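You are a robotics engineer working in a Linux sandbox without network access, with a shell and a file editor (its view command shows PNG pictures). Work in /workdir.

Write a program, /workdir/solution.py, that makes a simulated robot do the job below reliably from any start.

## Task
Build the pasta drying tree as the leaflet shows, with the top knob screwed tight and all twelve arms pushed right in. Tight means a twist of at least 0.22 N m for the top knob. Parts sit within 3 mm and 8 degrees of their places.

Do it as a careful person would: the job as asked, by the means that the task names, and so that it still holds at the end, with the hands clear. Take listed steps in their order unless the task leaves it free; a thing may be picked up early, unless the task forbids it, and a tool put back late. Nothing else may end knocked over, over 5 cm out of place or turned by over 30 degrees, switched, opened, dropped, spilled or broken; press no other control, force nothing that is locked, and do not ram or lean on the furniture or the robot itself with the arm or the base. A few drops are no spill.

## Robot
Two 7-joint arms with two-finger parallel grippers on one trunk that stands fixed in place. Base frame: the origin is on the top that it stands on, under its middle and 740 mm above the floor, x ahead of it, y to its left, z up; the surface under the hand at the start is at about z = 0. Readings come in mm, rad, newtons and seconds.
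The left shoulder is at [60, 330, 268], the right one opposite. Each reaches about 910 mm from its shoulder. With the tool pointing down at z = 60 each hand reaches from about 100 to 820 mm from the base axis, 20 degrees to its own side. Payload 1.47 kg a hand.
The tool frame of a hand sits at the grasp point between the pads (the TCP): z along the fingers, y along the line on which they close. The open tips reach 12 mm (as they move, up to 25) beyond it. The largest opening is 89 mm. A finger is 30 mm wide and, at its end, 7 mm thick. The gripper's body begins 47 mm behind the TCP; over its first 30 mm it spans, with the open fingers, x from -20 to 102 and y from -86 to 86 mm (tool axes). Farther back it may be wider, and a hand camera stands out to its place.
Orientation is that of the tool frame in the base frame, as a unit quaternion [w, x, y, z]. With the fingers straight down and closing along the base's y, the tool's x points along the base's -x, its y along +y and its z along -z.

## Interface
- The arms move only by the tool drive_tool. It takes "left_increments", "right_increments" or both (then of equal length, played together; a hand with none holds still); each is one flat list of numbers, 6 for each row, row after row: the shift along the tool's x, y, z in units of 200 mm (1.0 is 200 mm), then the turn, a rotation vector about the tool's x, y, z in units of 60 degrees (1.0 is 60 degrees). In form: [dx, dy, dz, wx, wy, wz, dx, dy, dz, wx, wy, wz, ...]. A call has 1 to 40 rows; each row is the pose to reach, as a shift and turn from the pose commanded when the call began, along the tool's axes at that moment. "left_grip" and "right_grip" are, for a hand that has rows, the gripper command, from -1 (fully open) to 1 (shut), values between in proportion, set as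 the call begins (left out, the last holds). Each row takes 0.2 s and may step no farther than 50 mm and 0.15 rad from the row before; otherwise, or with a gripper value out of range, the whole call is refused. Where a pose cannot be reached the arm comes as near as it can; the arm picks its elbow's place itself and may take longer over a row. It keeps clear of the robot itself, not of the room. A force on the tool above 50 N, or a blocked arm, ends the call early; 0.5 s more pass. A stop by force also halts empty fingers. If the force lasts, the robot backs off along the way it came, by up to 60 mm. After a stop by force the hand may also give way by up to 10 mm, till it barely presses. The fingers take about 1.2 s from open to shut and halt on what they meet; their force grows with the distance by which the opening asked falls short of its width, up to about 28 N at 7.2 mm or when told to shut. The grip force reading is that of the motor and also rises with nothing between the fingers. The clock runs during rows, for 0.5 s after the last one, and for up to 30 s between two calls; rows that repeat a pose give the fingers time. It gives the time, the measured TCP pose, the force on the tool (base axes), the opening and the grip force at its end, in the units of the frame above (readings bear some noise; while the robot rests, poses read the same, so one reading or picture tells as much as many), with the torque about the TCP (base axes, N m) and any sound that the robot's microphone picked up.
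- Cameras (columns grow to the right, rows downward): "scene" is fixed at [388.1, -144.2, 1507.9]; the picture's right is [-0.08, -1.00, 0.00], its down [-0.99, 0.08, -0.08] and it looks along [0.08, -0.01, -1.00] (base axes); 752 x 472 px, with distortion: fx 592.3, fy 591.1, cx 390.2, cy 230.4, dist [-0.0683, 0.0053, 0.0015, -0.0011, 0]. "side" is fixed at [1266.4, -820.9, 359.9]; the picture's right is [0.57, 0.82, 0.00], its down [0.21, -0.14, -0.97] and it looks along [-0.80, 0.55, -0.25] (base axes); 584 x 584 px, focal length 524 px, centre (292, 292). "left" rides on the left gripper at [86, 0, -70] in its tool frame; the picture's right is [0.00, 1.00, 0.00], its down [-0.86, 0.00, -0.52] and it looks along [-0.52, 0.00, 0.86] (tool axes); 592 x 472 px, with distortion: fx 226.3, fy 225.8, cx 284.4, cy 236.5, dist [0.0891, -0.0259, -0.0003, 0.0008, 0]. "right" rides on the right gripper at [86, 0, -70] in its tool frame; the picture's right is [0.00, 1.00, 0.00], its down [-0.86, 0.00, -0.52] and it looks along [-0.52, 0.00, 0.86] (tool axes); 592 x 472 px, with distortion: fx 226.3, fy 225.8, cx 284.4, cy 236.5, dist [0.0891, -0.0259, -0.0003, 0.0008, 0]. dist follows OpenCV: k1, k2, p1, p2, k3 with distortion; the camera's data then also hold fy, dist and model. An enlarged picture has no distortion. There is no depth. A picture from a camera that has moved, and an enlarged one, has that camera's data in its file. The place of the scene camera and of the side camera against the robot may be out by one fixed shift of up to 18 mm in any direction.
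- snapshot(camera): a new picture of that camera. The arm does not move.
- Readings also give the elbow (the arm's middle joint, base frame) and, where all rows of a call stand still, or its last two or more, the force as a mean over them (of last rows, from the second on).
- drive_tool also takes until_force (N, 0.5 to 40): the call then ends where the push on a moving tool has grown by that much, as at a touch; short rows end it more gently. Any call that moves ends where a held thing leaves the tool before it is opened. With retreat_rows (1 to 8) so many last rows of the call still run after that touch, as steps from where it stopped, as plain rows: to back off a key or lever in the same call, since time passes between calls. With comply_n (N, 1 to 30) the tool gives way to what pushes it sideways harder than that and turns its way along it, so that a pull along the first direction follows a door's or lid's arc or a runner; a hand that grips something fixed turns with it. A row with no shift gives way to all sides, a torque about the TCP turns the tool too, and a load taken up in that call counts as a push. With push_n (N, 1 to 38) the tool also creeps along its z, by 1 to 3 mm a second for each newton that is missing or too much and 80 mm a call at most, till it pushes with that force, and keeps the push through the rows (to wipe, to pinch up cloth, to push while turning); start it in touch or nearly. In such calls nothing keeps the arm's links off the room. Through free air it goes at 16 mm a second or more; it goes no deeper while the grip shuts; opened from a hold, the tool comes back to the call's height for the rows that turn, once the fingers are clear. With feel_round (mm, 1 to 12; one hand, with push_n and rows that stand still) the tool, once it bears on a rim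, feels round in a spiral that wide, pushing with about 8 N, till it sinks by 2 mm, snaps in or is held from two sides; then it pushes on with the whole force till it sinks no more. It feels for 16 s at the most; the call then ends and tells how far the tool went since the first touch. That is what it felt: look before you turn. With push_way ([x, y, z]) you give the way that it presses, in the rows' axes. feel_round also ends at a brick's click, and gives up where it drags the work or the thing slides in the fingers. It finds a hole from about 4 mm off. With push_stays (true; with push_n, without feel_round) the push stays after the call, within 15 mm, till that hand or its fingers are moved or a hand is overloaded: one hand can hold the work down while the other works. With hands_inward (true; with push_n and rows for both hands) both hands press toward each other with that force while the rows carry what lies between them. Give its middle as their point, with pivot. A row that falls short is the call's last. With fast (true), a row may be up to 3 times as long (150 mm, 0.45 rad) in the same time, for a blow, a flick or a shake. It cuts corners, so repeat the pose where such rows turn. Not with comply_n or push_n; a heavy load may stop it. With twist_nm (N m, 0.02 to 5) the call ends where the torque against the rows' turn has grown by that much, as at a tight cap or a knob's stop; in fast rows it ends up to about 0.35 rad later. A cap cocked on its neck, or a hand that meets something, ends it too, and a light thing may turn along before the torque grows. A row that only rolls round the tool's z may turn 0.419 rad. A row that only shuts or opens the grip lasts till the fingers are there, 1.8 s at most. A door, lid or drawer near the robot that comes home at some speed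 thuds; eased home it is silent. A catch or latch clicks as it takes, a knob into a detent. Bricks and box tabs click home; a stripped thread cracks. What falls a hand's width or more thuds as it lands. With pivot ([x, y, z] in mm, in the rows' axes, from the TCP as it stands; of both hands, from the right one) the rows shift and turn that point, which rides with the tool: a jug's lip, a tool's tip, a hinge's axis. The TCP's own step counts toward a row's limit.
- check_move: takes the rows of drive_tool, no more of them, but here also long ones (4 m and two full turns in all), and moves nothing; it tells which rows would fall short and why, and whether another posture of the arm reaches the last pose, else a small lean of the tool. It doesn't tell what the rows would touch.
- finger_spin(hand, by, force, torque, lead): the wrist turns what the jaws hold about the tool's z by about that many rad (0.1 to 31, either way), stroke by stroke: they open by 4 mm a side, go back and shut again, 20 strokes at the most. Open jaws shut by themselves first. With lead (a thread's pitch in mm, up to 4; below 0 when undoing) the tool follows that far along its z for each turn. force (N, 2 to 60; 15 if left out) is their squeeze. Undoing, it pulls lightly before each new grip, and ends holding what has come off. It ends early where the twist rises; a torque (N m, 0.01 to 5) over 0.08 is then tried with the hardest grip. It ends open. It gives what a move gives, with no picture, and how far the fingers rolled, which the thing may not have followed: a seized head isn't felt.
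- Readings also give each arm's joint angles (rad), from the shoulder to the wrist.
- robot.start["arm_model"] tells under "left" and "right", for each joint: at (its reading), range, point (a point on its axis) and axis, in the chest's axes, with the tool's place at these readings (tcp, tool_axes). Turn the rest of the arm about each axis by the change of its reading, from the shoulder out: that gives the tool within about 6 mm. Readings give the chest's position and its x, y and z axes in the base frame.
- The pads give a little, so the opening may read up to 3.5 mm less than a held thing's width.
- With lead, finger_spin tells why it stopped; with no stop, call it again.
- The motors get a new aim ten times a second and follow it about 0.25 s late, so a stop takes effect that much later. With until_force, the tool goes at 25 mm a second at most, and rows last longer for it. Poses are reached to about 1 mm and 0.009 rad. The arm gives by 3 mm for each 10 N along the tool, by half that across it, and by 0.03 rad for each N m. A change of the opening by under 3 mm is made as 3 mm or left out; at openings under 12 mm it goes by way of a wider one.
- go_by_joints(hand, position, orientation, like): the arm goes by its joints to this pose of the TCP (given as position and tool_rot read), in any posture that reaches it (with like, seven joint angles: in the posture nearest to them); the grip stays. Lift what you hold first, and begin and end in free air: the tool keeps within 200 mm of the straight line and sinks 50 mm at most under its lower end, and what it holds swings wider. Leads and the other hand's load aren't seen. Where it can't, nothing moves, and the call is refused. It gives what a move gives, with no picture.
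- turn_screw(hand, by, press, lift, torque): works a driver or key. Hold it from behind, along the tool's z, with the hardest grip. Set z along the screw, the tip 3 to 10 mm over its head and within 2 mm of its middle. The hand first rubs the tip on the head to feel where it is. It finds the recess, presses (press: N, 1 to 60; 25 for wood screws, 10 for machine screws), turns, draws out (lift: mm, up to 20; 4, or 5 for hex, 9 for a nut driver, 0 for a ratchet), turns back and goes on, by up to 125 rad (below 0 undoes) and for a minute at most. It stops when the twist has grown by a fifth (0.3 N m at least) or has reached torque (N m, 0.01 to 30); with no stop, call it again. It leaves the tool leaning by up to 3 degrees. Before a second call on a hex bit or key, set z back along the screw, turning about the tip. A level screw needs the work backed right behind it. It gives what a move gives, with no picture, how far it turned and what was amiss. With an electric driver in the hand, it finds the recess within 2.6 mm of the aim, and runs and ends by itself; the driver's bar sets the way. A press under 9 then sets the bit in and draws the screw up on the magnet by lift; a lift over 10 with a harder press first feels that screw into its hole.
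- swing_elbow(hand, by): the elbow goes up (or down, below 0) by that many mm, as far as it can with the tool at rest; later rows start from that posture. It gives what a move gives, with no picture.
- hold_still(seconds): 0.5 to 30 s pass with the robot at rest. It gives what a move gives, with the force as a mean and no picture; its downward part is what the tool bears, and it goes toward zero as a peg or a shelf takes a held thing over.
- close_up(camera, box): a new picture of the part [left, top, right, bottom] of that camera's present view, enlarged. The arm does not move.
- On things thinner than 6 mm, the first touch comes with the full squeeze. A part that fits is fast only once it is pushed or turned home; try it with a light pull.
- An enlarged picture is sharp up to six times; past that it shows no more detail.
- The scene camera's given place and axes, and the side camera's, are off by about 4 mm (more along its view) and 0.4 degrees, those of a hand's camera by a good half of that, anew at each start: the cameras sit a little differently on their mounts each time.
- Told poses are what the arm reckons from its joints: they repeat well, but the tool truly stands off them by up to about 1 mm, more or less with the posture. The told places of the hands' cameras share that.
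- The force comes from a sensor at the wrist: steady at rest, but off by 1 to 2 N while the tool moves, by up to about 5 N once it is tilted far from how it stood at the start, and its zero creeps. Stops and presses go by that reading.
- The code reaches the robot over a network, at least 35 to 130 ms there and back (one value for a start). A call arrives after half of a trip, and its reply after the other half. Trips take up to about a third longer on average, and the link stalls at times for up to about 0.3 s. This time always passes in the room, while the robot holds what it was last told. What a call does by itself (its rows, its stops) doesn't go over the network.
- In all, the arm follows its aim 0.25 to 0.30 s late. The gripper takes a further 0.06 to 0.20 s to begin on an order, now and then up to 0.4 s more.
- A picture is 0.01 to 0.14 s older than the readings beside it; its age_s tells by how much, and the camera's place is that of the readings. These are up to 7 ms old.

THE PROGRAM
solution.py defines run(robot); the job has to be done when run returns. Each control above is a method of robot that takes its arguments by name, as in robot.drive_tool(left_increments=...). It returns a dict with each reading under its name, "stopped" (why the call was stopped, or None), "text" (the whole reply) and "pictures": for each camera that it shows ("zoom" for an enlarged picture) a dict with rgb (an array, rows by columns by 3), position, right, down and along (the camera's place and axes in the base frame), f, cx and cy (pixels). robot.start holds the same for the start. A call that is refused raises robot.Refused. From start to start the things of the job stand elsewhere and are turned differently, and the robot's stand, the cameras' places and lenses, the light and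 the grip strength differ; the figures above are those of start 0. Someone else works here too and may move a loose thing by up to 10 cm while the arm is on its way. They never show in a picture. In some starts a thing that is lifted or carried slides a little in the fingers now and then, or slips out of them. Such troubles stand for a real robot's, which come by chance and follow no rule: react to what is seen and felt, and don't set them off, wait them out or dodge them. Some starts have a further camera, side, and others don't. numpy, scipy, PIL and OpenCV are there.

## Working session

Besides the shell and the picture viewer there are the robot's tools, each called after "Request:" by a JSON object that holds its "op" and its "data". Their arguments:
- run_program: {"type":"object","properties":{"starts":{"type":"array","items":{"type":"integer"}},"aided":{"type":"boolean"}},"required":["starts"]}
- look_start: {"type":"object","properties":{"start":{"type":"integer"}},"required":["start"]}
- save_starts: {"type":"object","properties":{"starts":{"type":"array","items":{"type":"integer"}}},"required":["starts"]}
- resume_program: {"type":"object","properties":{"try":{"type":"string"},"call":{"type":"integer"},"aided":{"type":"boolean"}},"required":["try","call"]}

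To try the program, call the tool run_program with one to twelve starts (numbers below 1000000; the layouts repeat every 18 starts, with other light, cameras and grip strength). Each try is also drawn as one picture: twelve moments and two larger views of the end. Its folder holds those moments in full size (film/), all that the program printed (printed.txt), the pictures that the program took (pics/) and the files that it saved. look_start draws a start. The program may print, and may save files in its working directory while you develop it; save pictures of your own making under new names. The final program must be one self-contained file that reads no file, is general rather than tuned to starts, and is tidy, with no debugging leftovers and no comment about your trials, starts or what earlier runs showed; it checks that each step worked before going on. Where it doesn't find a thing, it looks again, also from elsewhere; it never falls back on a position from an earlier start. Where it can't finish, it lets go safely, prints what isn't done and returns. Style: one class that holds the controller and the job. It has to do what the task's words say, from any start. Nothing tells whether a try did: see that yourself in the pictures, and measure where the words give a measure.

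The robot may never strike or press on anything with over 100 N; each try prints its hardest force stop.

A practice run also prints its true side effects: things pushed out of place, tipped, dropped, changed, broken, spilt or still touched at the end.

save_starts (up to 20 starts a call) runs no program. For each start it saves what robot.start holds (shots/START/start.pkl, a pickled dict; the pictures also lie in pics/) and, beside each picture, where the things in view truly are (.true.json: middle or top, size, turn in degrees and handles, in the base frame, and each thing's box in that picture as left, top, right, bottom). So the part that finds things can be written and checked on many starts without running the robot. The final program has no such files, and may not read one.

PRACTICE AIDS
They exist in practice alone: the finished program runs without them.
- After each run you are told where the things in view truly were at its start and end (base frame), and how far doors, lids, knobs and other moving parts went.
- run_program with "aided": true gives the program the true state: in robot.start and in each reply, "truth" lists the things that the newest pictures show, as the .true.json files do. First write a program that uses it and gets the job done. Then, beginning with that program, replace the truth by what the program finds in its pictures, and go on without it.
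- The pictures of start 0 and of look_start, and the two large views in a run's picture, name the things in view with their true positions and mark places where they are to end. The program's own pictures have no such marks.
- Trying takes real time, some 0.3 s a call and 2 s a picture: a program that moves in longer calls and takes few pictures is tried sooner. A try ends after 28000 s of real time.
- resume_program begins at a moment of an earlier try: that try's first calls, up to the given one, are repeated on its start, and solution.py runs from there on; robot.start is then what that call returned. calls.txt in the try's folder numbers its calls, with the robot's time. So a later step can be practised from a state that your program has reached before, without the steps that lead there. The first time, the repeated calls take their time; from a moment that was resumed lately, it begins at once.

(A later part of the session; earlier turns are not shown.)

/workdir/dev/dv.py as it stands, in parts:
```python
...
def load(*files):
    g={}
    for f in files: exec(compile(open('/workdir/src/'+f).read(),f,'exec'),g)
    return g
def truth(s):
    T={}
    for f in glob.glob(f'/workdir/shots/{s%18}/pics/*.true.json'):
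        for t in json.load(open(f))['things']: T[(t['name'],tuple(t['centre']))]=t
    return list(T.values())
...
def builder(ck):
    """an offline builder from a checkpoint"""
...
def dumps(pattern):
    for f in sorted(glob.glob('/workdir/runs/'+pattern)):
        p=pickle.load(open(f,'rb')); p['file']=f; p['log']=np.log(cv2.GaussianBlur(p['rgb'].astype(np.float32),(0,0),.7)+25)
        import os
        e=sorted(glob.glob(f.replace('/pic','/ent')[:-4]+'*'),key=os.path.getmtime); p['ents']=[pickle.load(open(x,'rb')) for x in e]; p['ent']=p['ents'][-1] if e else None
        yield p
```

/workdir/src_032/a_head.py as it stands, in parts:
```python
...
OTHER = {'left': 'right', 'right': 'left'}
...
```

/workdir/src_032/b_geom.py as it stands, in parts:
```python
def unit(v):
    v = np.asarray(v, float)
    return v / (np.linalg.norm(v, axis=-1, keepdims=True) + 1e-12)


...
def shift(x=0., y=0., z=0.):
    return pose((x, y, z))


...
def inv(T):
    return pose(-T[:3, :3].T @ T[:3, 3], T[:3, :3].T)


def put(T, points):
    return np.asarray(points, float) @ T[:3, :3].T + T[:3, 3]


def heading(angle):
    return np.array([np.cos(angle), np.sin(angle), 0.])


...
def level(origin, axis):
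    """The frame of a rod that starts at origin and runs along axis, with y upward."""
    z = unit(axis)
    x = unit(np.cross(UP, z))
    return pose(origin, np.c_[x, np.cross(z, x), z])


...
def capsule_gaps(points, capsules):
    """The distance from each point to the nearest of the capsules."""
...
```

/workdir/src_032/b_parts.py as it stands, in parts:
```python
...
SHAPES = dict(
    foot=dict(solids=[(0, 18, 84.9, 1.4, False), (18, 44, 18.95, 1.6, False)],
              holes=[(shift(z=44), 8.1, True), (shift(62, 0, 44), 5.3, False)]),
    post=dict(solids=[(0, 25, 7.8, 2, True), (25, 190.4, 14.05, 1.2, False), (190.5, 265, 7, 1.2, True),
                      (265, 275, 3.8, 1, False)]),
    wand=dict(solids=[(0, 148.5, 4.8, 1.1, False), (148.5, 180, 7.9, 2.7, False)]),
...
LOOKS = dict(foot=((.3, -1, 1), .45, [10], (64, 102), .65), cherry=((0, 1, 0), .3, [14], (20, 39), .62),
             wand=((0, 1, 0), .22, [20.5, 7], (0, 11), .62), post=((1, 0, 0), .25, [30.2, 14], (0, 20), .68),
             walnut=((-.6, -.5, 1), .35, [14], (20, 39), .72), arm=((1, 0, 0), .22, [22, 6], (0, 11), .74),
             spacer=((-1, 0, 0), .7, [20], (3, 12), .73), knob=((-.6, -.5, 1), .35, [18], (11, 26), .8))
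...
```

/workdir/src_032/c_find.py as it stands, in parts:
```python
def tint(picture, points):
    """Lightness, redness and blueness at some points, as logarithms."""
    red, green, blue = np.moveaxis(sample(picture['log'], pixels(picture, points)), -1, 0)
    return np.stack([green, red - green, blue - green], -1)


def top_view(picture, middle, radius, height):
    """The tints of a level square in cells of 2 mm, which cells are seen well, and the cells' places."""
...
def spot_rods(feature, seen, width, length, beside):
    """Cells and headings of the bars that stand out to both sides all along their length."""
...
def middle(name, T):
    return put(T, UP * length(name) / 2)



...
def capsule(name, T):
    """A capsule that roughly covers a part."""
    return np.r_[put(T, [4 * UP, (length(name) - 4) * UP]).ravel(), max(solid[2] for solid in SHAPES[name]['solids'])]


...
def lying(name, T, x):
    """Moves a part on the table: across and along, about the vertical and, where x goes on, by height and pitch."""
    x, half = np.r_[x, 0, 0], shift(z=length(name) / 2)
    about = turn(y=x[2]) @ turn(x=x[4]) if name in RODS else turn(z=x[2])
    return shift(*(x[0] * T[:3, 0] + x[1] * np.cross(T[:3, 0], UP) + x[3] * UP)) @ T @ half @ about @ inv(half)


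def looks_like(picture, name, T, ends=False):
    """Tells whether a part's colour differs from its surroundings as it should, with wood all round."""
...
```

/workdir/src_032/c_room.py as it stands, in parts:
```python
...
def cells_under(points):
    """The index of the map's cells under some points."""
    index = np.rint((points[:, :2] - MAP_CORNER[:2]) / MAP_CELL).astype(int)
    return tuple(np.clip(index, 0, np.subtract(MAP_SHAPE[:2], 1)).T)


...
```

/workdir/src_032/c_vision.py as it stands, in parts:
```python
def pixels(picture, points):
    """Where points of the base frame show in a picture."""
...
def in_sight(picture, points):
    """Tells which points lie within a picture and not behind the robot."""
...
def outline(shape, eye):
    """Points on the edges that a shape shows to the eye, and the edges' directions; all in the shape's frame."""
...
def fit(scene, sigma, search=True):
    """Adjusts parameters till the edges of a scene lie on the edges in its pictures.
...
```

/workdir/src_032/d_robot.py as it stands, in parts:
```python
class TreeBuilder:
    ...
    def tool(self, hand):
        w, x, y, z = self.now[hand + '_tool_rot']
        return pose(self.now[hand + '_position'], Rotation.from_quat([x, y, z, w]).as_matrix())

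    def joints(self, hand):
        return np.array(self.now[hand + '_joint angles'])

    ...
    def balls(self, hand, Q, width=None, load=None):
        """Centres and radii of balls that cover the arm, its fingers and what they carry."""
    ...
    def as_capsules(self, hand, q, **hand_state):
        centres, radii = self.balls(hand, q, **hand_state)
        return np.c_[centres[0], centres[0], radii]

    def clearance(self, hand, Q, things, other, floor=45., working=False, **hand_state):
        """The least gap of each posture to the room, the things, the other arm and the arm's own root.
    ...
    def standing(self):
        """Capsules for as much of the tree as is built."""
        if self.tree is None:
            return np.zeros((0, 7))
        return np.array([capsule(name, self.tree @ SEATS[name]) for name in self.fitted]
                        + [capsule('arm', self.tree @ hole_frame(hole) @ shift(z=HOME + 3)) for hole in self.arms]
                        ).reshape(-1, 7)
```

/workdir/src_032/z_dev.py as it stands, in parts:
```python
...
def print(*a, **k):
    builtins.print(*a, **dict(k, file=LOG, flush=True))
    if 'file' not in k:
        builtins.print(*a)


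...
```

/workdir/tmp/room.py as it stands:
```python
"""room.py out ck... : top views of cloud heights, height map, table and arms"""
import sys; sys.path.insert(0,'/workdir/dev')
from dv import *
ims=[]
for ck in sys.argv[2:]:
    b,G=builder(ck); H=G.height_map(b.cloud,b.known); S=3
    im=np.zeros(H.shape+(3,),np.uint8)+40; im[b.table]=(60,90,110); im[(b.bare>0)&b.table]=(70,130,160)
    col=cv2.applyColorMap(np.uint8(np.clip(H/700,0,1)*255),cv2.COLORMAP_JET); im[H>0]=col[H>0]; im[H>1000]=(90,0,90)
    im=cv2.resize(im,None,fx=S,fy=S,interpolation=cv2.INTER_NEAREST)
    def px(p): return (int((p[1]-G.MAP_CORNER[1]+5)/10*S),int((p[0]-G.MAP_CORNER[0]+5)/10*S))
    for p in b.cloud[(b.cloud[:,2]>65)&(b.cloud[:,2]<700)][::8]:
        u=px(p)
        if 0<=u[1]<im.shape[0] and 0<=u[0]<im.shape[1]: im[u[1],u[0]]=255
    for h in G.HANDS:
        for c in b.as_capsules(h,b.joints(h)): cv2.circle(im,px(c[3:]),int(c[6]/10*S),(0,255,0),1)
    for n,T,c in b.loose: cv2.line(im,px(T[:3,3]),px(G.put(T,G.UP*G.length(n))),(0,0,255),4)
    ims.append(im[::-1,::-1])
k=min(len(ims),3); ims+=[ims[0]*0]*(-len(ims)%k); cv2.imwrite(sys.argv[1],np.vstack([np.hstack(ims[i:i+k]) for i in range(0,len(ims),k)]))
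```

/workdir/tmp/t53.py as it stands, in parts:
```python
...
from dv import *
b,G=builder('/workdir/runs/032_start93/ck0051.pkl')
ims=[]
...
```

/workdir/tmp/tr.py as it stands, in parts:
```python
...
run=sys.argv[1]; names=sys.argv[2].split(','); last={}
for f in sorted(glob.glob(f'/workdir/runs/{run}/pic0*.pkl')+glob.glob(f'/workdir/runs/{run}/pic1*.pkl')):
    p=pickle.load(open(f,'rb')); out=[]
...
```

View /workdir/tmp/t52.png

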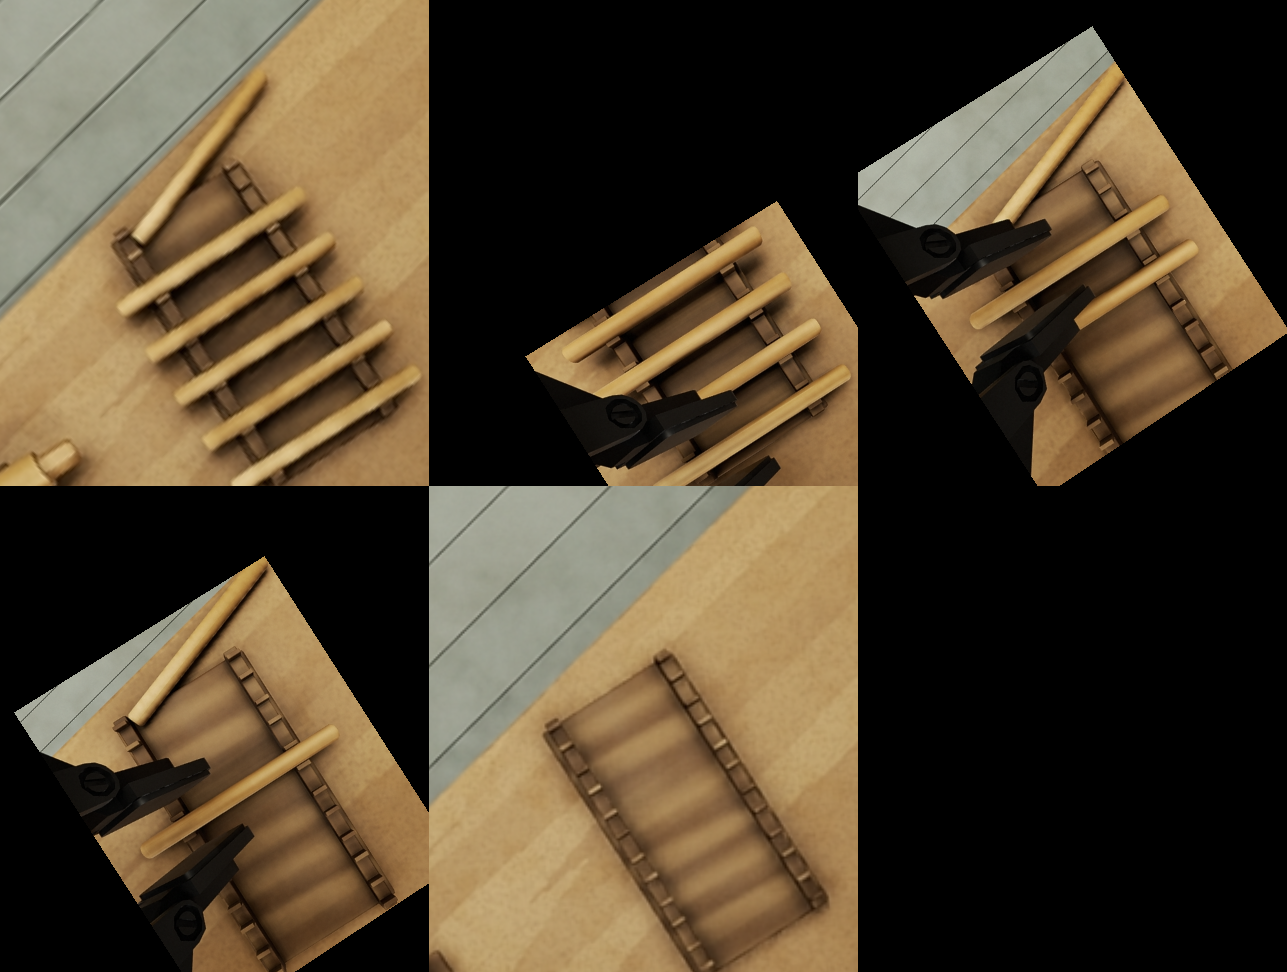

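```bash
cd /workdir; cat > tmp/t54.py <<'E'
import sys; sys.path.insert(0,'/workdir/dev')
from dv import *
b,G=builder('/workdir/runs/032_start93/ck0051.pkl')
p=next(dumps('032_start93/pic0021.pkl'))
tints,seen,places=G.top_view(p,np.array([690,-350,0.]),420,20.)
w,c,heights,radii,least=G.LOOKS['arm']
f=np.float32(tints@w)/c
eye=p['eye'][:3,3]
for cell,a in G.spot_rods(f,seen,12,150,11):
    print(places[cell],np.degrees(a).round())
    if np.linalg.norm(places[cell][:2]-(833,-288))<30:
        for h in heights:
            at=eye+(places[cell]-eye)*(eye[2]-h)/(eye[2]-20); guess=G.level(at,G.heading(a))@G.shift(z=-75)
            x,share=G.fit(lambda x:[(G.SHAPES['arm'],G.lying('arm',guess,x),p)],[2.2,7,.04]); T=G.lying('arm',guess,x)
            print('  ',h,G.looks_like(p,'arm',guess),share,G.middle('arm',T),G.looks_like(p,'arm',T),G.looks_like(p,'arm',T,True), b.table[G.cells_under(G.put(T,np.outer([0,.5,1],G.UP)*150))])
            rings=[np.linspace((x,0,4),(x,0,146),36) for x in (0,11,-11)]
            t=G.tint(p,np.array([G.put(T,r) for r in rings])); print(((t[0]-t[1:])@w/c).round(1))
for ck in ('ck1011','ck1133'):
  b,G=builder(f'/workdir/runs/032_start93/{ck}.pkl')
  for hand in G.HANDS:
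    q=b.joints(hand); print(hand,q,b.tool(hand)[:3,3])
    other=b.as_capsules(G.OTHER[hand],b.joints(G.OTHER[hand]))
    print(b.clearance(hand,[q],b.standing(),other,45))
    centres,radii=b.balls(hand,q)
    cells=((centres[:,5:]-G.MAP_CORNER)/10).reshape(-1,3).T
    print('room',G.ndimage.map_coordinates(b.room,cells,order=1,mode='nearest')-radii[5:])
    print('tree',G.capsule_gaps(centres[:,4:],b.standing())-radii[4:])
E
python3 tmp/t54.py; python3 tmp/room.py tmp/r92.png runs/032_start93/ck0051.pkl runs/032_start93/ck1011.pkl
```

```text
[ 732. -318.   20.] 124.0
[ 638. -376.   20.] 124.0
[ 700. -338.   20.] 124.0
[ 672. -360.   20.] 124.0
[ 762. -298.   20.] 124.0
[ 582. -136.   20.] 124.0
[ 828. -290.   20.] 144.0
   22 True [0.57] [ 831.   -292.04   22.  ] True True [ True  True  True]
[[0.1 0.4 1.1 2.2 3.  3.4 3.7 4.1 3.7 3.9 3.9 3.6 4.  4.2 4.4 4.7 5.  5.4 5.7 6.1 6.5 6.7 7.2 7.6 7.1 5.7 4.9 4.9 5.  5.  5.3 5.2 5.2 5.3 5.3 5.3]
 [1.  1.3 1.  0.5 0.3 0.3 0.3 0.4 0.4 0.5 0.7 0.8 1.1 1.2 1.3 1.2 1.2 1.2 1.3 1.3 1.1 1.2 1.3 1.4 1.4 1.4 1.4 1.5 1.5 1.7 1.7 1.8 1.9 2.  2.  2. ]]
   6 True [0.6] [ 837.08 -289.45    6.  ] True True [ True  True  True]
[[0.5 1.1 2.2 3.  3.4 3.7 4.1 3.7 3.9 4.  3.6 3.8 4.3 4.3 4.7 4.9 5.3 5.5 5.9 6.4 6.6 6.9 7.3 7.7 6.6 5.3 4.9 5.  5.  5.1 5.3 5.2 5.3 5.3 5.3 5.3]
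 [1.  0.7 0.4 0.3 0.3 0.4 0.5 0.5 0.6 0.8 0.9 1.2 1.2 1.3 1.2 1.2 1.2 1.3 1.4 1.2 1.1 1.3 1.3 1.5 1.4 1.4 1.5 1.5 1.5 1.7 1.7 1.9 1.9 2.  2.  2. ]]
[638. -86.  20.] 132.0
[620. -66.  20.] 132.0
[ 742. -628.   20.] 136.0
left [-0.25 -0.48 -0.05  1.58 -0.03  2.03 -2.41] [304.8 418.5 528.3]
[180.09]
room [354.78 376.04 409.68 441.5  463.81 440.09 439.41 466.13 493.1  457.   407.87 384.11 440.02 429.83 418.87 422.93 424.99 425.03 449.13 429.03 411.94 525.16 502.6  431.35 420.79 421.86 479.   481.5  480.36]
tree [[367.51 395.76 455.31 518.37 537.29 558.99 629.54 654.   646.37 634.53 663.24 709.41 721.33 667.22 671.48 675.36 645.92 618.42 596.03 579.6  600.2  627.29 543.51 581.47 594.1  609.81 620.36 542.14 545.06 559.22]]
right [ 2.43 -1.    0.04  1.81  0.31  2.49 -2.17] [  10.4 -382.8  512.1]
[28.85]
room [  9.62  47.29  99.55  94.37 103.88 179.47 185.68 148.53 124.27 154.59 202.09 202.18 132.86 129.46 127.24 121.7  114.87 107.91 103.41 128.81 150.96  62.21  94.79  88.4   82.21  87.79 134.89 157.94 161.22]
tree [[167.33 167.48 132.08 118.14 152.63 178.23 152.41 215.88 289.06 353.87 375.8  400.28 448.89 475.08 488.37 492.22 456.72 423.48 396.49 395.65 374.79 384.08 434.32 439.87 369.49 392.45 409.13 315.99 328.07 349.49]]
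left [-0.1  -0.12 -0.22  1.41 -0.03  1.85 -0.33] [436.1 466.  488. ]
[179.38]
room [368.48 411.65 463.15 496.53 487.26 411.23 404.15 427.37 452.17 414.47 363.76 337.94 393.58 382.9  371.49 375.6  377.7  377.78 371.86 411.86 395.73 402.07 407.95 455.43 464.37 462.11 360.63 343.57 345.71]
tree [[371.56 395.87 451.03 510.76 532.17 550.72 618.9  637.25 625.25 616.14 649.07 699.58 715.66 661.02 673.31 684.3  658.06 633.79 614.17 628.44 592.96 620.04 634.49 643.39 550.3  545.52 558.86 638.76 656.36 663.92]]
right [ 2.31 -0.96  0.03  1.82  0.29  2.42 -2.1 ] [ -14.6 -352.6  511.5]
[15.89]
room [  5.3   65.77 113.2  103.64  95.1  171.11 174.7  138.76 120.83 155.4  209.4  213.53 143.92 146.63 147.14 141.21 133.98 126.62 124.08 143.58 171.76  69.03 106.68  94.93 105.86 111.98 126.97 152.57 168.67]
tree [[169.66 174.93 147.01 135.09 170.95 202.31 167.86 236.27 307.46 369.68 387.44 407.1  452.77 481.79 487.28 491.14 455.89 422.91 396.18 396.89 375.38 382.4  440.36 445.   375.02 397.58 413.91 321.34 332.85 351.7 ]]
```

View /workdir/tmp/r92.png

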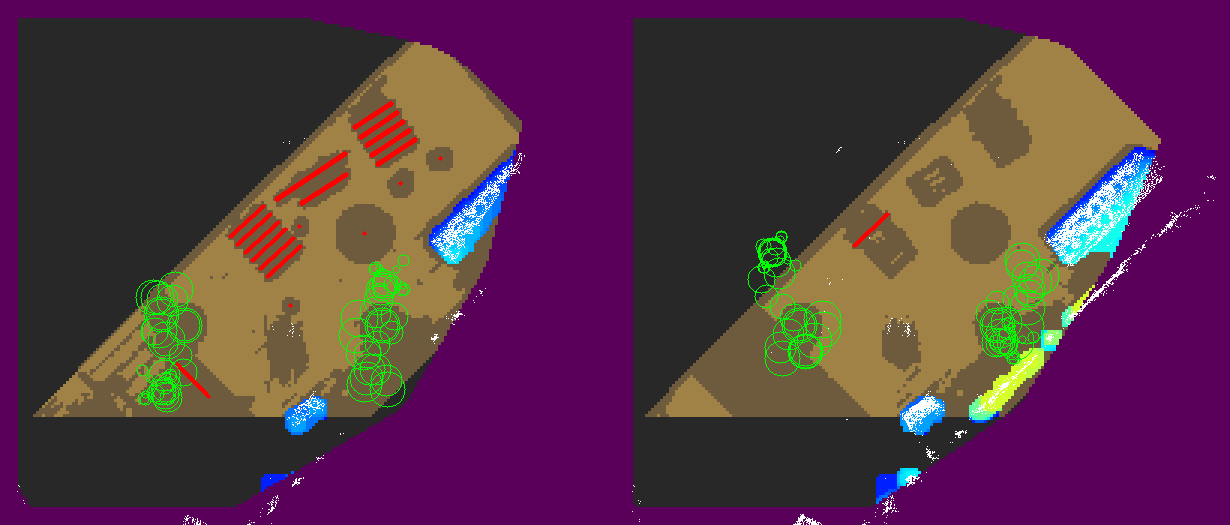

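```bash
cd /workdir; cat > tmp/t55.py <<'E'
import sys,os; sys.path.insert(0,'/workdir/dev')
from dv import *
import glob,re
for run in sys.argv[1:]:
    s=int(run.split('start')[1]); cks=sorted(glob.glob(f'/workdir/runs/{run}/ck*.pkl'))
    if len(cks)<2: continue
    ck=[c for c in cks if pickle.load(open(c,'rb'))['ready']][0]; last=int(ck[-8:-4])
    b,G=builder(ck); tr=np.array([t['centre'] for t in truth(s) if 'arm' in t['name']])
    for f in sorted(glob.glob(f'/workdir/runs/{run}/pic0*.pkl')):
        if int(f[-8:-4])>last: break
        p=next(dumps(f[len('/workdir/runs/'):])); eye=p['eye'][:3,3]
        c=eye+p['eye'][:3,:3]@G.unit(np.array([0,-.4,1]))*0; c=eye*(1,1,0)
        tints,seen,places=G.top_view(p,c,480,20.)
        w,cc,heights,radii,least=G.LOOKS['arm']
        for cell,a in G.spot_rods(np.float32(tints@w)/cc,seen,12,150,11):
            fits=[]
            for h in heights:
                at=eye+(places[cell]-eye)*(eye[2]-h)/(eye[2]-20); guess=G.level(at,G.heading(a))@G.shift(z=-75)
                if not G.looks_like(p,'arm',guess): continue
                x,share=G.fit(lambda x:[(G.SHAPES['arm'],G.lying('arm',guess,x),p)],[2.2,7,.04]); T=G.lying('arm',guess,x)
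                fits+=[(share[0],T,h)]*bool(G.looks_like(p,'arm',T,True))
            if not fits: continue
            share,T,h=max(fits,key=lambda f:f[0]); m=G.middle('arm',T)
            if not b.table[G.cells_under(G.put(T,np.outer([0,.5,1],G.UP)*150))].all(): continue
            d=np.linalg.norm((tr-m)[:,:2],axis=1); i=d.argmin()
            known=min(np.linalg.norm((G.middle(*q[:2])-m)[:2]) for q in b.loose if q[0]=='arm')<15
            shown=G.in_sight(p,G.put(T,np.vstack([G.outline(G.SHAPES['arm'],G.put(G.inv(T),eye))[0],G.UP*[[-8],[158]]]))).mean()
            other=min(G.capsule_gaps(m[None],G.capsule(*q[:2])[None])[0] for q in b.loose if q[0]!='arm')
            if shown>.999 and other>4 and (share<.8 or d[i]>15 or tr[i][2]<20):
                x,s2=G.fit(lambda x:[(G.SHAPES['arm'],G.lying('arm',T,x),p)],[3,5,.04,4,.05])
                print(run,f[-8:-4],m.round(),round(share,2),round(s2[0],2),'TRUE z%d'%tr[i][2] if d[i]<15 else '?','known'*known,flush=True)
E
export OMP_NUM_THREADS=1 OPENBLAS_NUM_THREADS=1; (cd runs; ls -d 028_* 032_*) | xargs -P2 -n5 python3 tmp/t55.py | sort
```

```text
Traceback (most recent call last):
  File "/workdir/tmp/t55.py", line 31, in <module>
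    print(run,f[-8:-4],m.round(),round(share,2),round(s2[0],2),'TRUE z%d'%tr[i][2] if d[i]<15 else '?','known'*known,flush=True)
                                                                                                       ~~~~~~~^~~~~~
TypeError: can't multiply sequence by non-int of type 'numpy.bool'
Traceback (most recent call last):
  File "/workdir/tmp/t55.py", line 31, in <module>
    print(run,f[-8:-4],m.round(),round(share,2),round(s2[0],2),'TRUE z%d'%tr[i][2] if d[i]<15 else '?','known'*known,flush=True)
                                                                                                       ~~~~~~~^~~~~~
TypeError: can't multiply sequence by non-int of type 'numpy.bool'
Traceback (most recent call last):
  File "/workdir/tmp/t55.py", line 31, in <module>
    print(run,f[-8:-4],m.round(),round(share,2),round(s2[0],2),'TRUE z%d'%tr[i][2] if d[i]<15 else '?','known'*known,flush=True)
                                                                                                       ~~~~~~~^~~~~~
TypeError: can't multiply sequence by non-int of type 'numpy.bool'
Traceback (most recent call last):
  File "/workdir/tmp/t55.py", line 31, in <module>
    print(run,f[-8:-4],m.round(),round(share,2),round(s2[0],2),'TRUE z%d'%tr[i][2] if d[i]<15 else '?','known'*known,flush=True)
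                                                                                                       ~~~~~~~^~~~~~
TypeError: can't multiply sequence by non-int of type 'numpy.bool'
```

```bash
cd /workdir; sed -i "s/'known'\*known/'known'*bool(known)/" tmp/t55.py; export OMP_NUM_THREADS=1 OPENBLAS_NUM_THREADS=1; (cd runs; ls -d 028_* 032_*) | xargs -P2 -n5 python3 tmp/t55.py | sort
```

```text
028_start72 0015 [267. -24.  22.] 0.97 0.97 ? known
028_start72 0015 [282.   9.  22.] 0.97 0.98 ? known
028_start72 0015 [393. 165.   6.] 0.87 0.87 TRUE z6 known
028_start72 0015 [522. -28.   6.] 0.8 0.82 ? 
028_start72 0015 [554. -54.   6.] 0.63 0.66 ? 
028_start72 0015 [577. -73.   6.] 0.6 0.58 ? 
028_start72 0032 [269. -26.  22.] 0.71 0.74 ? known
028_start72 0063 [386. 170.  22.] 0.78 0.8 TRUE z6 known
028_start75 0016 [273.  -2.  22.] 0.94 0.95 ? known
028_start75 0016 [300.  23.  22.] 0.97 0.99 ? known
028_start75 0023 [ 538. -154.    6.] 0.73 0.66 ? 
028_start75 0023 [269.   2.  22.] 0.84 0.93 ? known
028_start75 0023 [290.  34.   6.] 0.94 1.0 ? known
028_start75 0023 [317.  60.   6.] 0.8 0.91 ? 
028_start75 0023 [438.  49.   6.] 0.52 0.64 ? 
028_start75 0050 [ 835. -289.    6.] 0.7 0.83 TRUE z10 
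028_start75 0063 [273.  -3.  22.] 0.97 0.97 ? known
028_start75 0063 [299.  22.  22.] 0.93 0.94 ? known
028_start75 0068 [282.  -3.   6.] 1.0 1.0 ? known
028_start75 0068 [309.  22.   6.] 0.9 0.88 ? known
028_start76 0015 [123.  48.  22.] 0.97 0.98 ? known
028_start76 0015 [151.  64.   6.] 0.96 0.96 ? known
028_start76 0015 [346.  35.   6.] 0.58 0.59 ? 
028_start76 0015 [455. -59.   6.] 0.53 0.62 ? 
028_start76 0020 [122.  54.   6.] 0.84 0.86 ? known
028_start76 0025 [123.  49.  22.] 0.9 0.91 ? known
028_start78 0015 [203.  35.  22.] 0.99 0.99 ? known
028_start78 0015 [226.  63.  22.] 0.98 0.99 ? known
028_start78 0015 [273. 253.  22.] 0.85 0.87 TRUE z6 known
028_start78 0022 [ 571. -380.   22.] 0.98 0.98 TRUE z6 known
028_start78 0022 [ 838. -300.   22.] 0.93 0.94 TRUE z6 known
028_start78 0022 [552.  13.  22.] 0.84 0.76 ? known
028_start78 0028 [ 569. -379.    6.] 0.93 0.95 TRUE z6 known
028_start80 0015 [245.  63.   6.] 0.99 0.98 ? known
028_start80 0015 [258. -35.   6.] 0.98 0.98 ? known
028_start80 0015 [366.  55.   6.] 0.52 0.62 ? 
028_start80 0015 [383.  44.   6.] 0.8 0.78 TRUE z6 known
028_start80 0022 [ 545. -134.    6.] 0.7 0.62 ? 
028_start80 0022 [ 801. -312.   22.] 0.69 0.67 TRUE z6 known
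028_start80 0058 [247. -34.  22.] 0.91 0.84 ? known
028_start80 0058 [254.  61.   6.] 0.89 0.9 ? known
028_start80 0064 [ 804. -308.    6.] 0.8 0.77 TRUE z6 known
028_start82 0016 [ 557. -136.    6.] 0.61 0.62 ? 
028_start82 0016 [157.  27.   6.] 1.0 1.0 ? known
028_start82 0016 [176.  60.   6.] 1.0 1.0 ? known
028_start82 0016 [250.  98.   6.] 0.8 0.8 ? known
028_start82 0016 [481. -37.   6.] 0.71 0.71 ? 
028_start82 0022 [ 467. -106.    6.] 0.55 0.7 ? 
028_start82 0022 [ 543. -120.    6.] 0.56 0.56 ? 
028_start82 0022 [ 741. -275.   22.] 0.53 0.52 ? 
028_start82 0022 [ 794. -337.   22.] 0.62 0.38 ? 
028_start82 0022 [ 817. -323.    6.] 0.74 0.81 TRUE z6 known
028_start82 0022 [577. -97.  22.] 0.65 0.57 ? 
028_start83 0015 [ 526. -118.    6.] 0.62 0.69 ? 
028_start83 0015 [ 598. -103.    6.] 0.59 0.56 ? 
028_start83 0015 [206.  40.  22.] 0.95 0.97 ? known
028_start83 0015 [241.  49.   6.] 0.91 0.91 ? known
028_start83 0015 [398. 160.   6.] 0.81 0.87 TRUE z6 known
028_start83 0015 [523. -34.   6.] 0.66 0.66 ? 
028_start83 0022 [ 582. -512.   22.] 0.98 0.98 TRUE z6 known
028_start83 0022 [553. -56.   6.] 0.46 0.77 ? 
028_start83 0047 [394. 166.  22.] 0.85 0.91 TRUE z6 known
028_start83 0062 [211.  44.   6.] 0.95 0.94 ? known
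028_start83 0062 [248.  52.   6.] 0.93 0.92 ? known
028_start83 0069 [252.  36.   6.] 0.9 0.93 ? 
028_start83 0069 [288.  44.   6.] 0.93 0.95 ? 
028_start83 0069 [291.  31.   6.] 0.67 0.95 ? 
028_start83 0075 [ 579. -515.    6.] 0.95 0.98 TRUE z6 known
028_start83 0080 [ 580. -516.    6.] 0.95 0.96 TRUE z6 known
028_start83 0080 [507. -22.   6.] 0.65 0.65 ? 
028_start85 0015 [247. -41.  22.] 0.96 0.97 ? known
028_start85 0015 [270. -13.  22.] 0.98 0.98 ? known
028_start85 0022 [ 629. -459.   22.] 0.97 0.95 TRUE z6 known
028_start85 0022 [ 795. -264.    6.] 0.43 0.31 ? 
028_start85 0022 [ 804. -247.   22.] 0.73 0.73 TRUE z6 
028_start85 0022 [594. -30.   6.] 0.55 0.55 ? 
028_start85 0054 [200. -12.   6.] 0.66 0.65 ? 
028_start85 0070 [ 628. -455.   22.] 0.96 0.97 TRUE z6 known
028_start85 0070 [ 803. -278.   22.] 0.37 0.41 ? 
028_start85 0070 [ 804. -241.   22.] 0.73 0.75 TRUE z6 
028_start86 0016 [148. -10.   6.] 0.88 0.88 ? known
028_start86 0016 [203.  92.   6.] 0.98 0.98 ? known
028_start86 0016 [278.  73.  22.] 0.75 0.62 ? 
028_start86 0016 [383. 109.   6.] 0.76 0.83 TRUE z6 known
028_start86 0016 [552.  15.   6.] 0.66 0.66 ? 
028_start86 0023 [ 460. -112.    6.] 0.52 0.63 ? 
028_start86 0023 [ 476. -141.    6.] 0.59 0.73 ? 
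028_start86 0023 [ 596. -414.   22.] 0.99 0.99 TRUE z18 known
028_start86 0023 [614. -41.   6.] 0.59 0.58 ? 
028_start86 0023 [642. -79.  22.] 0.57 0.57 ? 
028_start87 0015 [135.  -9.   6.] 0.88 0.89 ? known
028_start87 0015 [189.  83.   6.] 0.97 0.98 ? known
028_start87 0015 [271.  97.   6.] 0.82 0.85 ? 
028_start87 0022 [ 505. -455.   22.] 0.98 0.98 TRUE z6 known
028_start87 0022 [556.   8.   6.] 0.66 0.66 ? 
028_start87 0022 [590. -26.   6.] 0.62 0.62 ? 
028_start87 0022 [611. -46.   6.] 0.69 0.7 ? 
028_start87 0029 [ 492. -463.   22.] 0.95 0.96 TRUE z6 known
032_start102 0017 [108. -79.   6.] 0.62 0.71 ? 
032_start102 0017 [129. -58.  22.] 1.0 1.0 ? known
032_start102 0017 [154. -33.  22.] 0.98 0.98 ? known
032_start102 0017 [527. -49.   6.] 0.63 0.61 ? 
032_start102 0024 [ 511. -112.    6.] 0.58 0.74 ? 
032_start102 0024 [ 512. -113.    6.] 0.56 0.73 ? 
032_start102 0024 [ 586. -127.    6.] 0.47 0.47 ? 
032_start102 0024 [ 799. -265.   22.] 0.74 0.77 TRUE z6 known
032_start102 0036 [156. -35.  22.] 0.93 0.93 ? known
032_start102 0068 [ 590. -147.    6.] 0.46 0.46 ? 
032_start102 0068 [ 800. -255.   22.] 0.8 0.56 TRUE z6 known
032_start102 0068 [593. -24.   6.] 0.66 0.66 ? 
032_start102 0068 [613. -45.  22.] 0.61 0.59 ? 
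032_start104 0015 [150. -13.   6.] 0.9 0.91 ? known
032_start104 0015 [205.  90.   6.] 0.95 0.95 ? known
032_start104 0015 [380. 105.  22.] 0.77 0.74 TRUE z6 known
032_start104 0023 [ 594. -418.    6.] 0.98 0.97 TRUE z18 known
032_start104 0029 [ 594. -421.   22.] 0.91 0.91 TRUE z18 known
032_start106 0015 [ 632. -136.    6.] 0.62 0.61 ? 
032_start106 0015 [158.  37.   6.] 0.96 0.95 ? known
032_start106 0015 [279. -64.   6.] 0.96 0.98 ? known
032_start106 0026 [475. -27.   6.] 0.52 0.52 ? 
032_start106 0026 [582. -92.  22.] 0.79 0.73 ? known
032_start107 0015 [ 60. 113.   6.] 1.0 1.0 ? known
032_start107 0015 [ 87. 138.   6.] 0.98 0.98 ? known
032_start107 0015 [239. 224.   6.] 0.64 0.58 ? 
032_start107 0015 [263. 224.   6.] 0.77 0.85 TRUE z6 known
032_start107 0015 [471.  29.   6.] 0.73 0.72 ? 
032_start107 0021 [ 457. -394.   22.] 0.98 0.98 TRUE z6 known
032_start91 0014 [ 434. -264.    6.] 0.73 0.72 ? 
032_start91 0014 [214.  49.   6.] 0.98 1.0 ? known
032_start91 0014 [303.  63.  22.] 0.99 1.0 ? known
032_start91 0014 [481. -24.   6.] 0.84 0.77 TRUE z6 known
032_start91 0019 [ 403. -437.    6.] 0.39 0.41 ? 
032_start91 0019 [ 410. -360.   22.] 0.63 0.63 ? 
032_start91 0019 [ 412. -316.   22.] 0.48 0.65 ? 
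032_start91 0019 [ 412. -316.   22.] 0.49 0.68 ? 
032_start91 0019 [ 412. -330.    6.] 0.44 0.65 ? 
032_start91 0019 [ 416. -289.   22.] 0.58 0.7 ? 
032_start91 0027 [377. 107.   6.] 0.8 0.74 ? known
032_start91 0027 [478. -17.   6.] 0.89 0.92 TRUE z6 known
032_start91 0027 [501.  -2.  22.] 0.61 0.62 ? 
032_start91 0058 [-72. 319.   6.] 0.55 0.58 ? known
032_start91 0075 [-68. 278.  22.] 0.61 0.65 ? 
032_start91 0075 [208.  50.  22.] 0.95 0.95 ? known
032_start91 0075 [302.  62.  22.] 0.93 0.92 ? known
032_start91 0075 [303.  22.  22.] 0.76 0.76 ? 
032_start92 0017 [ 253. -236.    6.] 0.55 0.55 ? 
032_start92 0017 [109.  90.  22.] 0.99 0.98 ? known
032_start92 0017 [172. 160.   6.] 0.96 0.95 ? known
032_start92 0025 [  84. -495.    6.] 0.96 1.0 TRUE z10 known
032_start92 0025 [ 209. -214.    6.] 0.68 0.7 ? 
032_start92 0025 [ 250. -209.    6.] 0.47 0.45 ? 
032_start92 0025 [ 276. -160.    6.] 0.61 0.59 ? 
032_start92 0025 [ 311. -677.   22.] 0.77 0.52 TRUE z6 known
032_start93 0015 [274.  -2.  22.] 0.95 0.96 ? known
032_start93 0015 [300.  23.  22.] 0.96 0.96 ? known
032_start93 0021 [ 837. -289.    6.] 0.59 0.65 TRUE z10 
032_start93 0051 [-125.  302.   22.] 0.88 0.91 ? known
032_start93 0051 [-150.  277.   22.] 0.96 0.96 ? 
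032_start95 0016 [156. -47.   6.] 0.87 0.84 ? known
032_start95 0016 [213.  49.  22.] 0.64 0.46 ? 
032_start95 0016 [237.  52.   6.] 0.96 0.96 ? known
032_start95 0016 [325. 202.  22.] 0.78 0.64 TRUE z6 known
032_start95 0044 [242.  35.   6.] 0.96 0.96 ? 
032_start95 0044 [325. 206.  22.] 0.78 0.78 TRUE z6 known
032_start97 0015 [ 439. -121.   22.] 0.67 0.67 ? 
032_start97 0015 [ 460. -148.   22.] 0.61 0.72 ? known
032_start97 0015 [150.  28.  22.] 0.95 0.95 ? known
032_start97 0015 [178.  49.   6.] 0.98 0.98 ? known
032_start97 0023 [ 452. -145.   22.] 0.75 0.74 ? known
032_start97 0023 [421. -98.   6.] 0.62 0.63 ? 
032_start97 0028 [152.  28.  22.] 0.9 0.93 ? known
032_start97 0056 [152.  27.  22.] 0.98 0.98 ? known
032_start97 0056 [181.  47.  22.] 0.95 0.97 ? known
032_start97 0075 [152.  29.  22.] 0.94 0.91 ? known
032_start97 0075 [189.  48.   6.] 0.93 0.95 ? known
032_start97 0075 [277. 118.   6.] 0.79 0.77 TRUE z22 known
032_start97 0075 [417. -57.   6.] 0.73 0.71 ? 
032_start99 0014 [212. 220.   6.] 0.95 0.95 ? known
032_start99 0014 [249. 221.   6.] 0.94 0.95 ? known
032_start99 0014 [346. -43.   6.] 0.47 0.43 ? 
032_start99 0014 [438. 226.   6.] 0.78 0.79 TRUE z6 known
032_start99 0019 [ 169. -408.    6.] 0.9 0.93 TRUE z6 known
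032_start99 0031 [290. 257.   6.] 0.65 0.68 ? 
032_start99 0031 [290. 257.   6.] 0.66 0.69 ? 
032_start99 0031 [310. 881.   6.] 0.48 0.56 ? 
032_start99 0046 [ 174. -403.    6.] 0.7 0.86 TRUE z6 known
032_start99 0071 [ 449. -119.    6.] 0.59 0.6 ? 
032_start99 0071 [ 449. -148.    6.] 0.55 0.55 ? 
032_start99 0071 [213. 217.  22.] 0.95 0.97 ? known
032_start99 0071 [248. 217.  22.] 0.95 0.96 ? known
032_start99 0071 [334. -56.   6.] 0.59 0.55 ? 
032_start99 0071 [344.  25.   6.] 0.67 0.67 ? 
032_start99 0071 [356. 127.  22.] 0.68 0.68 ? 
032_start99 0071 [384. 181.  22.] 0.62 0.62 ? 
032_start99 0071 [436. 229.   6.] 0.84 0.84 TRUE z6 known
```

```bash
cd /workdir; cat > tmp/t56.py <<'E'
import sys; sys.path.insert(0,'/workdir/dev')
from dv import *
b,G=builder('/workdir/runs/032_start93/ck0051.pkl')
p=next(dumps('032_start93/pic0051.pkl')); im=p['rgb'][...,::-1].copy()
for q in [(-125,302,22),(-150,277,22)]:
    cv2.circle(im,tuple(int(v) for v in G.pixels(p,np.array([q],float))[0]),8,(0,255,0),1)
cv2.imwrite('tmp/t52.png',im); print(p['eye'][:3,3])
E
python3 tmp/t56.py
```

```text
[-91.22 469.   598.47]
```

View /workdir/tmp/t52.png

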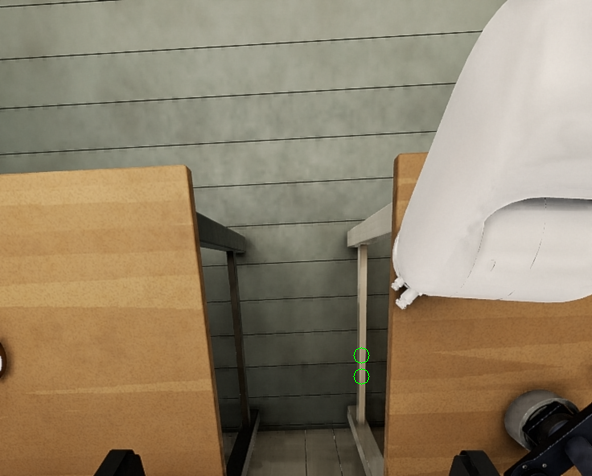

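```bash
cd /workdir; cat tmp/t43.py; python3 tmp/t43.py 032_start91 032_start95 032_start102 032_start104 2>&1 | cut -c1-330 | head -90
```

```text
import sys,re
import numpy as np
for s in sys.argv[1:]:
    print('==',s)
    L=open(f'runs/{s}/log.txt').read().split('\n'); cur=None
    for l in L:
        w=l.split()
        if len(w)>3 and w[2]=='face':
            if cur: print(cur)
            cur=f'{w[0]} h{w[3]}:'; taps=0; on=True
        m=re.match(r'(\d+) \d+ {5}(-?\d+) \[(.*?)\] \[(.*?)\] \[(.*?)\]',l)
        if m and cur and on:
            p=np.array(m[3].split(),float); f=np.array(m[5].split(),float)
            if len(p)==6 and int(m[2]) in(10,18,30) and p[2]+p[5]<54: 
                t=f' {p[2]+p[5]:.0f}:{min(f[2],f[5]):.0f}'
                if not cur.endswith(t): cur+=t
        if len(w)>3 and w[2]=='entered':
            cur+=' E'+''.join(x[2] for x in w[3:5] if 'left' in x or 'right' in x).replace('e','l').replace('i','r')
            if w[3]!='[]': on=False
        if len(w)>3 and w[2]=='pressed' and cur: cur+=' P'+w[-3]
    print(cur)
== 032_start91
364 h3: 53:-0 50:-0 46:2 46:6 46:11 46:14 46:17 45:18 E 45:-3 45:-2 45:3 45:6 45:10 44:13 44:16 44:19 44:22 43:25 33:20 31:22 28:23 26:24 26:27 16:22 P21.57
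497 h5: 53:-0 50:1 46:1 46:5 46:8 46:13 46:16 45:17 45:18 E 44:-3 44:-1 44:3 44:6 44:10 44:13 44:16 44:20 42:22 39:22 38:25 34:25 31:25 27:25 25:27 24:27 P[38.01
628 h7: 52:-0 53:3 52:7 52:11 52:15 52:17 Elr
924 h7:
930 h7:
937 h7:
944 h7:
950 h7:
956 h7:
962 h7:
968 h7:
== 032_start95
350 h3: 53:-0 53:4 53:8 53:9 53:12 51:15 50:15 48:14 45:15 45:16 44:16 43:17 43:16 43:19 El E P22.88
540 h5:
563 h5: 53:1 53:4 53:9 52:12 49:12 45:12 44:15 44:16 44:17 El E P24.29 P24.44
791 h7: 52:0 48:1 47:5 47:10 47:13 47:17 47:18 E 47:-5 47:-3 47:2 47:6 46:9 46:13 46:17 45:19 41:19 38:20 33:20 30:20 28:23 27:27 25:28 23:28 P22.39
901 h6: 52:0 51:4 46:4 46:9 45:12 42:13 38:13 37:17 E 37:-3 37:-0 37:0 37:5 37:9 37:14 37:18 36:22 34:24 32:24 27:24 26:26 16:18 P22.22
1074 h8: 53:-0 49:-0 44:-0 40:-0 36:0 Elr Elr Elr
1266 h8: 49:0 46:1 42:-0 37:-0 Elr
1523 h8: 52:0 48:0 45:1 43:1 41:2 36:-0 Elr
1886 h8: 52:-0 48:-0 44:-0 40:-0 36:-0 Elr
2111 h8: 54:-0 50:-0 45:0 43:0 42:2 41:4 32:-1 Elr
2286 h8: 54:0 49:-0 45:0 42:1 38:-0 Elr
2542 h8: 53:0 49:0 45:0 41:0 36:0 Elr Elr
2716 h8: 53:0 48:0 44:0 44:3 44:5 43:8 43:12 43:16 43:17 44:18 Elr
2935 h8: 53:-0 49:0 44:-0 40:-0 37:0 Elr Elr Elr
== 032_start102
338 h1: 53:-0 49:-0 47:3 47:7 47:11 46:14 46:17 E 46:-4 46:-3 46:-2 46:2 46:7 46:10 46:14 45:18 45:22 44:24 42:26 32:20 28:20 26:23 26:26 24:27 P23.4
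452 h3: 52:0 51:2 47:3 47:8 47:11 46:14 44:16 42:16 41:16 39:17 38:16 37:17 E 37:-4 37:-3 38:-1 38:1 38:5 37:7 37:11 37:16 36:19 34:20 31:20 27:20 27:24 26:28 24:28 P23.41
578 h5: 52:-0 48:0 46:3 46:7 46:11 44:12 40:13 38:15 35:15 E 35:-3 35:-2 35:3 35:8 34:12 34:16 33:18 31:21 30:24 27:23 24:24 P23.29
694 h6: 52:-0 48:0 47:2 47:8 46:11 46:15 43:16 42:16 39:15 36:16 E 36:-4 37:-3 37:3 36:7 36:12 36:16 36:19 36:22 35:26 28:23 28:27 25:28 23:28 P29.22 P28.03 P27.26 P23.23
867 h8: 53:0 48:0 45:2 45:6 45:10 42:12 38:12 E 38:-6 38:-5 38:-3 38:2 38:6 38:11 38:15 37:17 33:18 31:20 27:20 26:23 25:27 24:28 18:24 P22.62
1066 h10: 52:0 48:0 44:0 42:0 38:1 36:1 Elr E P22.7
== 032_start104
312 h1:
335 h1: 53:-0 49:-0 47:2 47:7 47:12 46:15 45:17 E 45:-5 45:-2 45:2 45:7 45:10 45:14 44:17 41:17 39:19 37:20 36:23 35:26 32:27 28:27 25:27 22:28 P22.68
448 h3: 49:-0 46:3 46:7 46:11 46:15 45:16 45:17 E 44:-4 44:-3 44:-1 44:2 44:7 44:10 44:14 43:17 40:17 36:16 36:21 36:24 33:26 30:28 28:27 25:27 22:27 P21.93
619 h5: 53:-0 52:2 47:3 47:7 47:10 42:11 40:11 37:11 E 37:-4 37:-3 37:-1 37:3 37:8 36:12 35:14 31:14 28:14 28:18 28:22 28:25 26:27 18:21 P22.76
735 h6: 51:3 51:8 51:12 51:18 Er E P22.21
1018 h4: 53:0 49:0 46:3 46:8 46:12 44:13 40:14 37:14 E 37:-4 37:-3 38:3 37:8 37:13 36:17 32:16 28:16 27:20 27:24 21:23 P23.71
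1149 h2: 51:2 44:-0 41:0 40:1 37:2 Elr
1342 h2: 54:0 50:0 46:0 44:0 44:3 44:7 44:11 44:16 44:17 Elr E P27.53 P26.83 P26.94 P26.82
1508 h2: P25.56 P23.24
```

```bash
cd /workdir; grep -h -E "tap |entered" runs/028_*/log.txt runs/032_*/log.txt | awk '{print $3}' | sort | uniq -c; for r in runs/028_* runs/032_*; do echo -n "$r: "; grep -E "tap |entered|face |Could not push" $r/log.txt | head -150 | awk '{ if ($3=="face") printf " |h%s", $4; else if ($3=="tap") printf "."; else if ($3=="entered") {n=0; for(i=4;i<=NF;i++) if ($i ~ /left|right/) n++; for(i=4;i<=NF;i++) if ($i ~ /^[0-9]+\.[0-9]+$/) {s=$i; break}; printf "E%d(%d)", n, s} else printf " X"}' | cut -c1-330; echo; done
```

```text
     73 entered
    271 tap
runs/028_start72:  |h11 X |h11 |h1 |h9 X |h10 |h8 X |h8 X |h8 X |h8 X |h8 X |h8 X |h8 X

runs/028_start75:  |h11 |h1 |h3 |h4 X |h4 X |h4 X |h4 X |h4 X |h4 X |h4 X

runs/028_start76:  |h9 |h11 |h1 |h2 X |h0 X |h10

runs/028_start78:  |h3 |h1 |h11 |h0 |h10 X X X X X X X

runs/028_start80:  |h1 X |h1 |h11 |h9 X |h10 X X |h8 X X X X X X X

runs/028_start82:  |h1 |h3 X |h3 X |h3 X |h3 X |h5 |h4 X |h4 X |h4 X |h4 X |h4 X |h4 X |h4 X

runs/028_start83:  |h3 |h5 |h7 X X X |h6 |h8 |h10

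runs/028_start85:  |h9 |h7 |h5 X |h5 |h6 |h4 X X X X X X X

runs/028_start86:  X |h1 |h11 X |h9 |h10 |h8 X |h8 X |h8 X |h8 X |h8 X X X X X X X

runs/028_start87:  |h1 |h11 |h9 |h8 X |h8 X |h8 X |h8 |h6 |h4 X X |h4 X |h4 X |h4 X |h4 X |h4 X

runs/032_start102:  |h1.E0(45) |h3.E0(37) |h5.E0(35) |h6.E0(36) |h8.E0(37) X |h10.E2(36).E0(36)

runs/032_start104:  |h1 X |h1.E0(45) |h3.E0(44) |h5.E0(37) |h6.E1(50)............E0(43) |h4.E0(37) |h2.E2(36)............... X |h2.E2(43)...E0(37) X |h2

runs/032_start106:  |h1.E0(37) |h3.E0(45) |h5.E1(44).E0(38) |h6.E1(52)....E0(43) |h8.E0(36) |h10.E0(45)

runs/032_start107:  |h3.E1(52).E0(27) |h5.E0(44) |h7.E0(37) |h8.E0(36) |h10.E0(37) |h0.E1(51)....E0(45)

runs/032_start91:  |h3.E0(45) X |h5.E0(44) |h7.E2(51)............... X |h7 X |h7 X |h7 X |h7 X |h7 X |h7 X |h7 X |h7 X

runs/032_start92: 
runs/032_start93:  X |h11.E0(37) |h1.E0(45) |h9.E0(35) X |h10.E0(45) |h8.E0(37) X X X X X X X X X

runs/032_start95:  |h3.E1(43).....E0(27) |h5 X |h5.E1(43).........E0(36) |h7.E0(46) |h6.E0(37) |h8.E2(35).......E2(34)........E2(35) X |h8.E2(36)............... X |h8.E2(35)............... X |h8.E2(36)............... X |h8.E2(32)............... X |h8.E2(37)............... X |h8.E2(36).

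runs/032_start97:  |h1.E0(37) |h11.E0(37) |h9.E0(45) |h10.E0(45) |h8.E0(46) |h6.E0(45)

runs/032_start99:  |h11.E0(47) |h9.E0(38) |h7.E0(36) |h8.E0(46) X X |h6.E1(52)........E0(44) |h4.E0(36)
```

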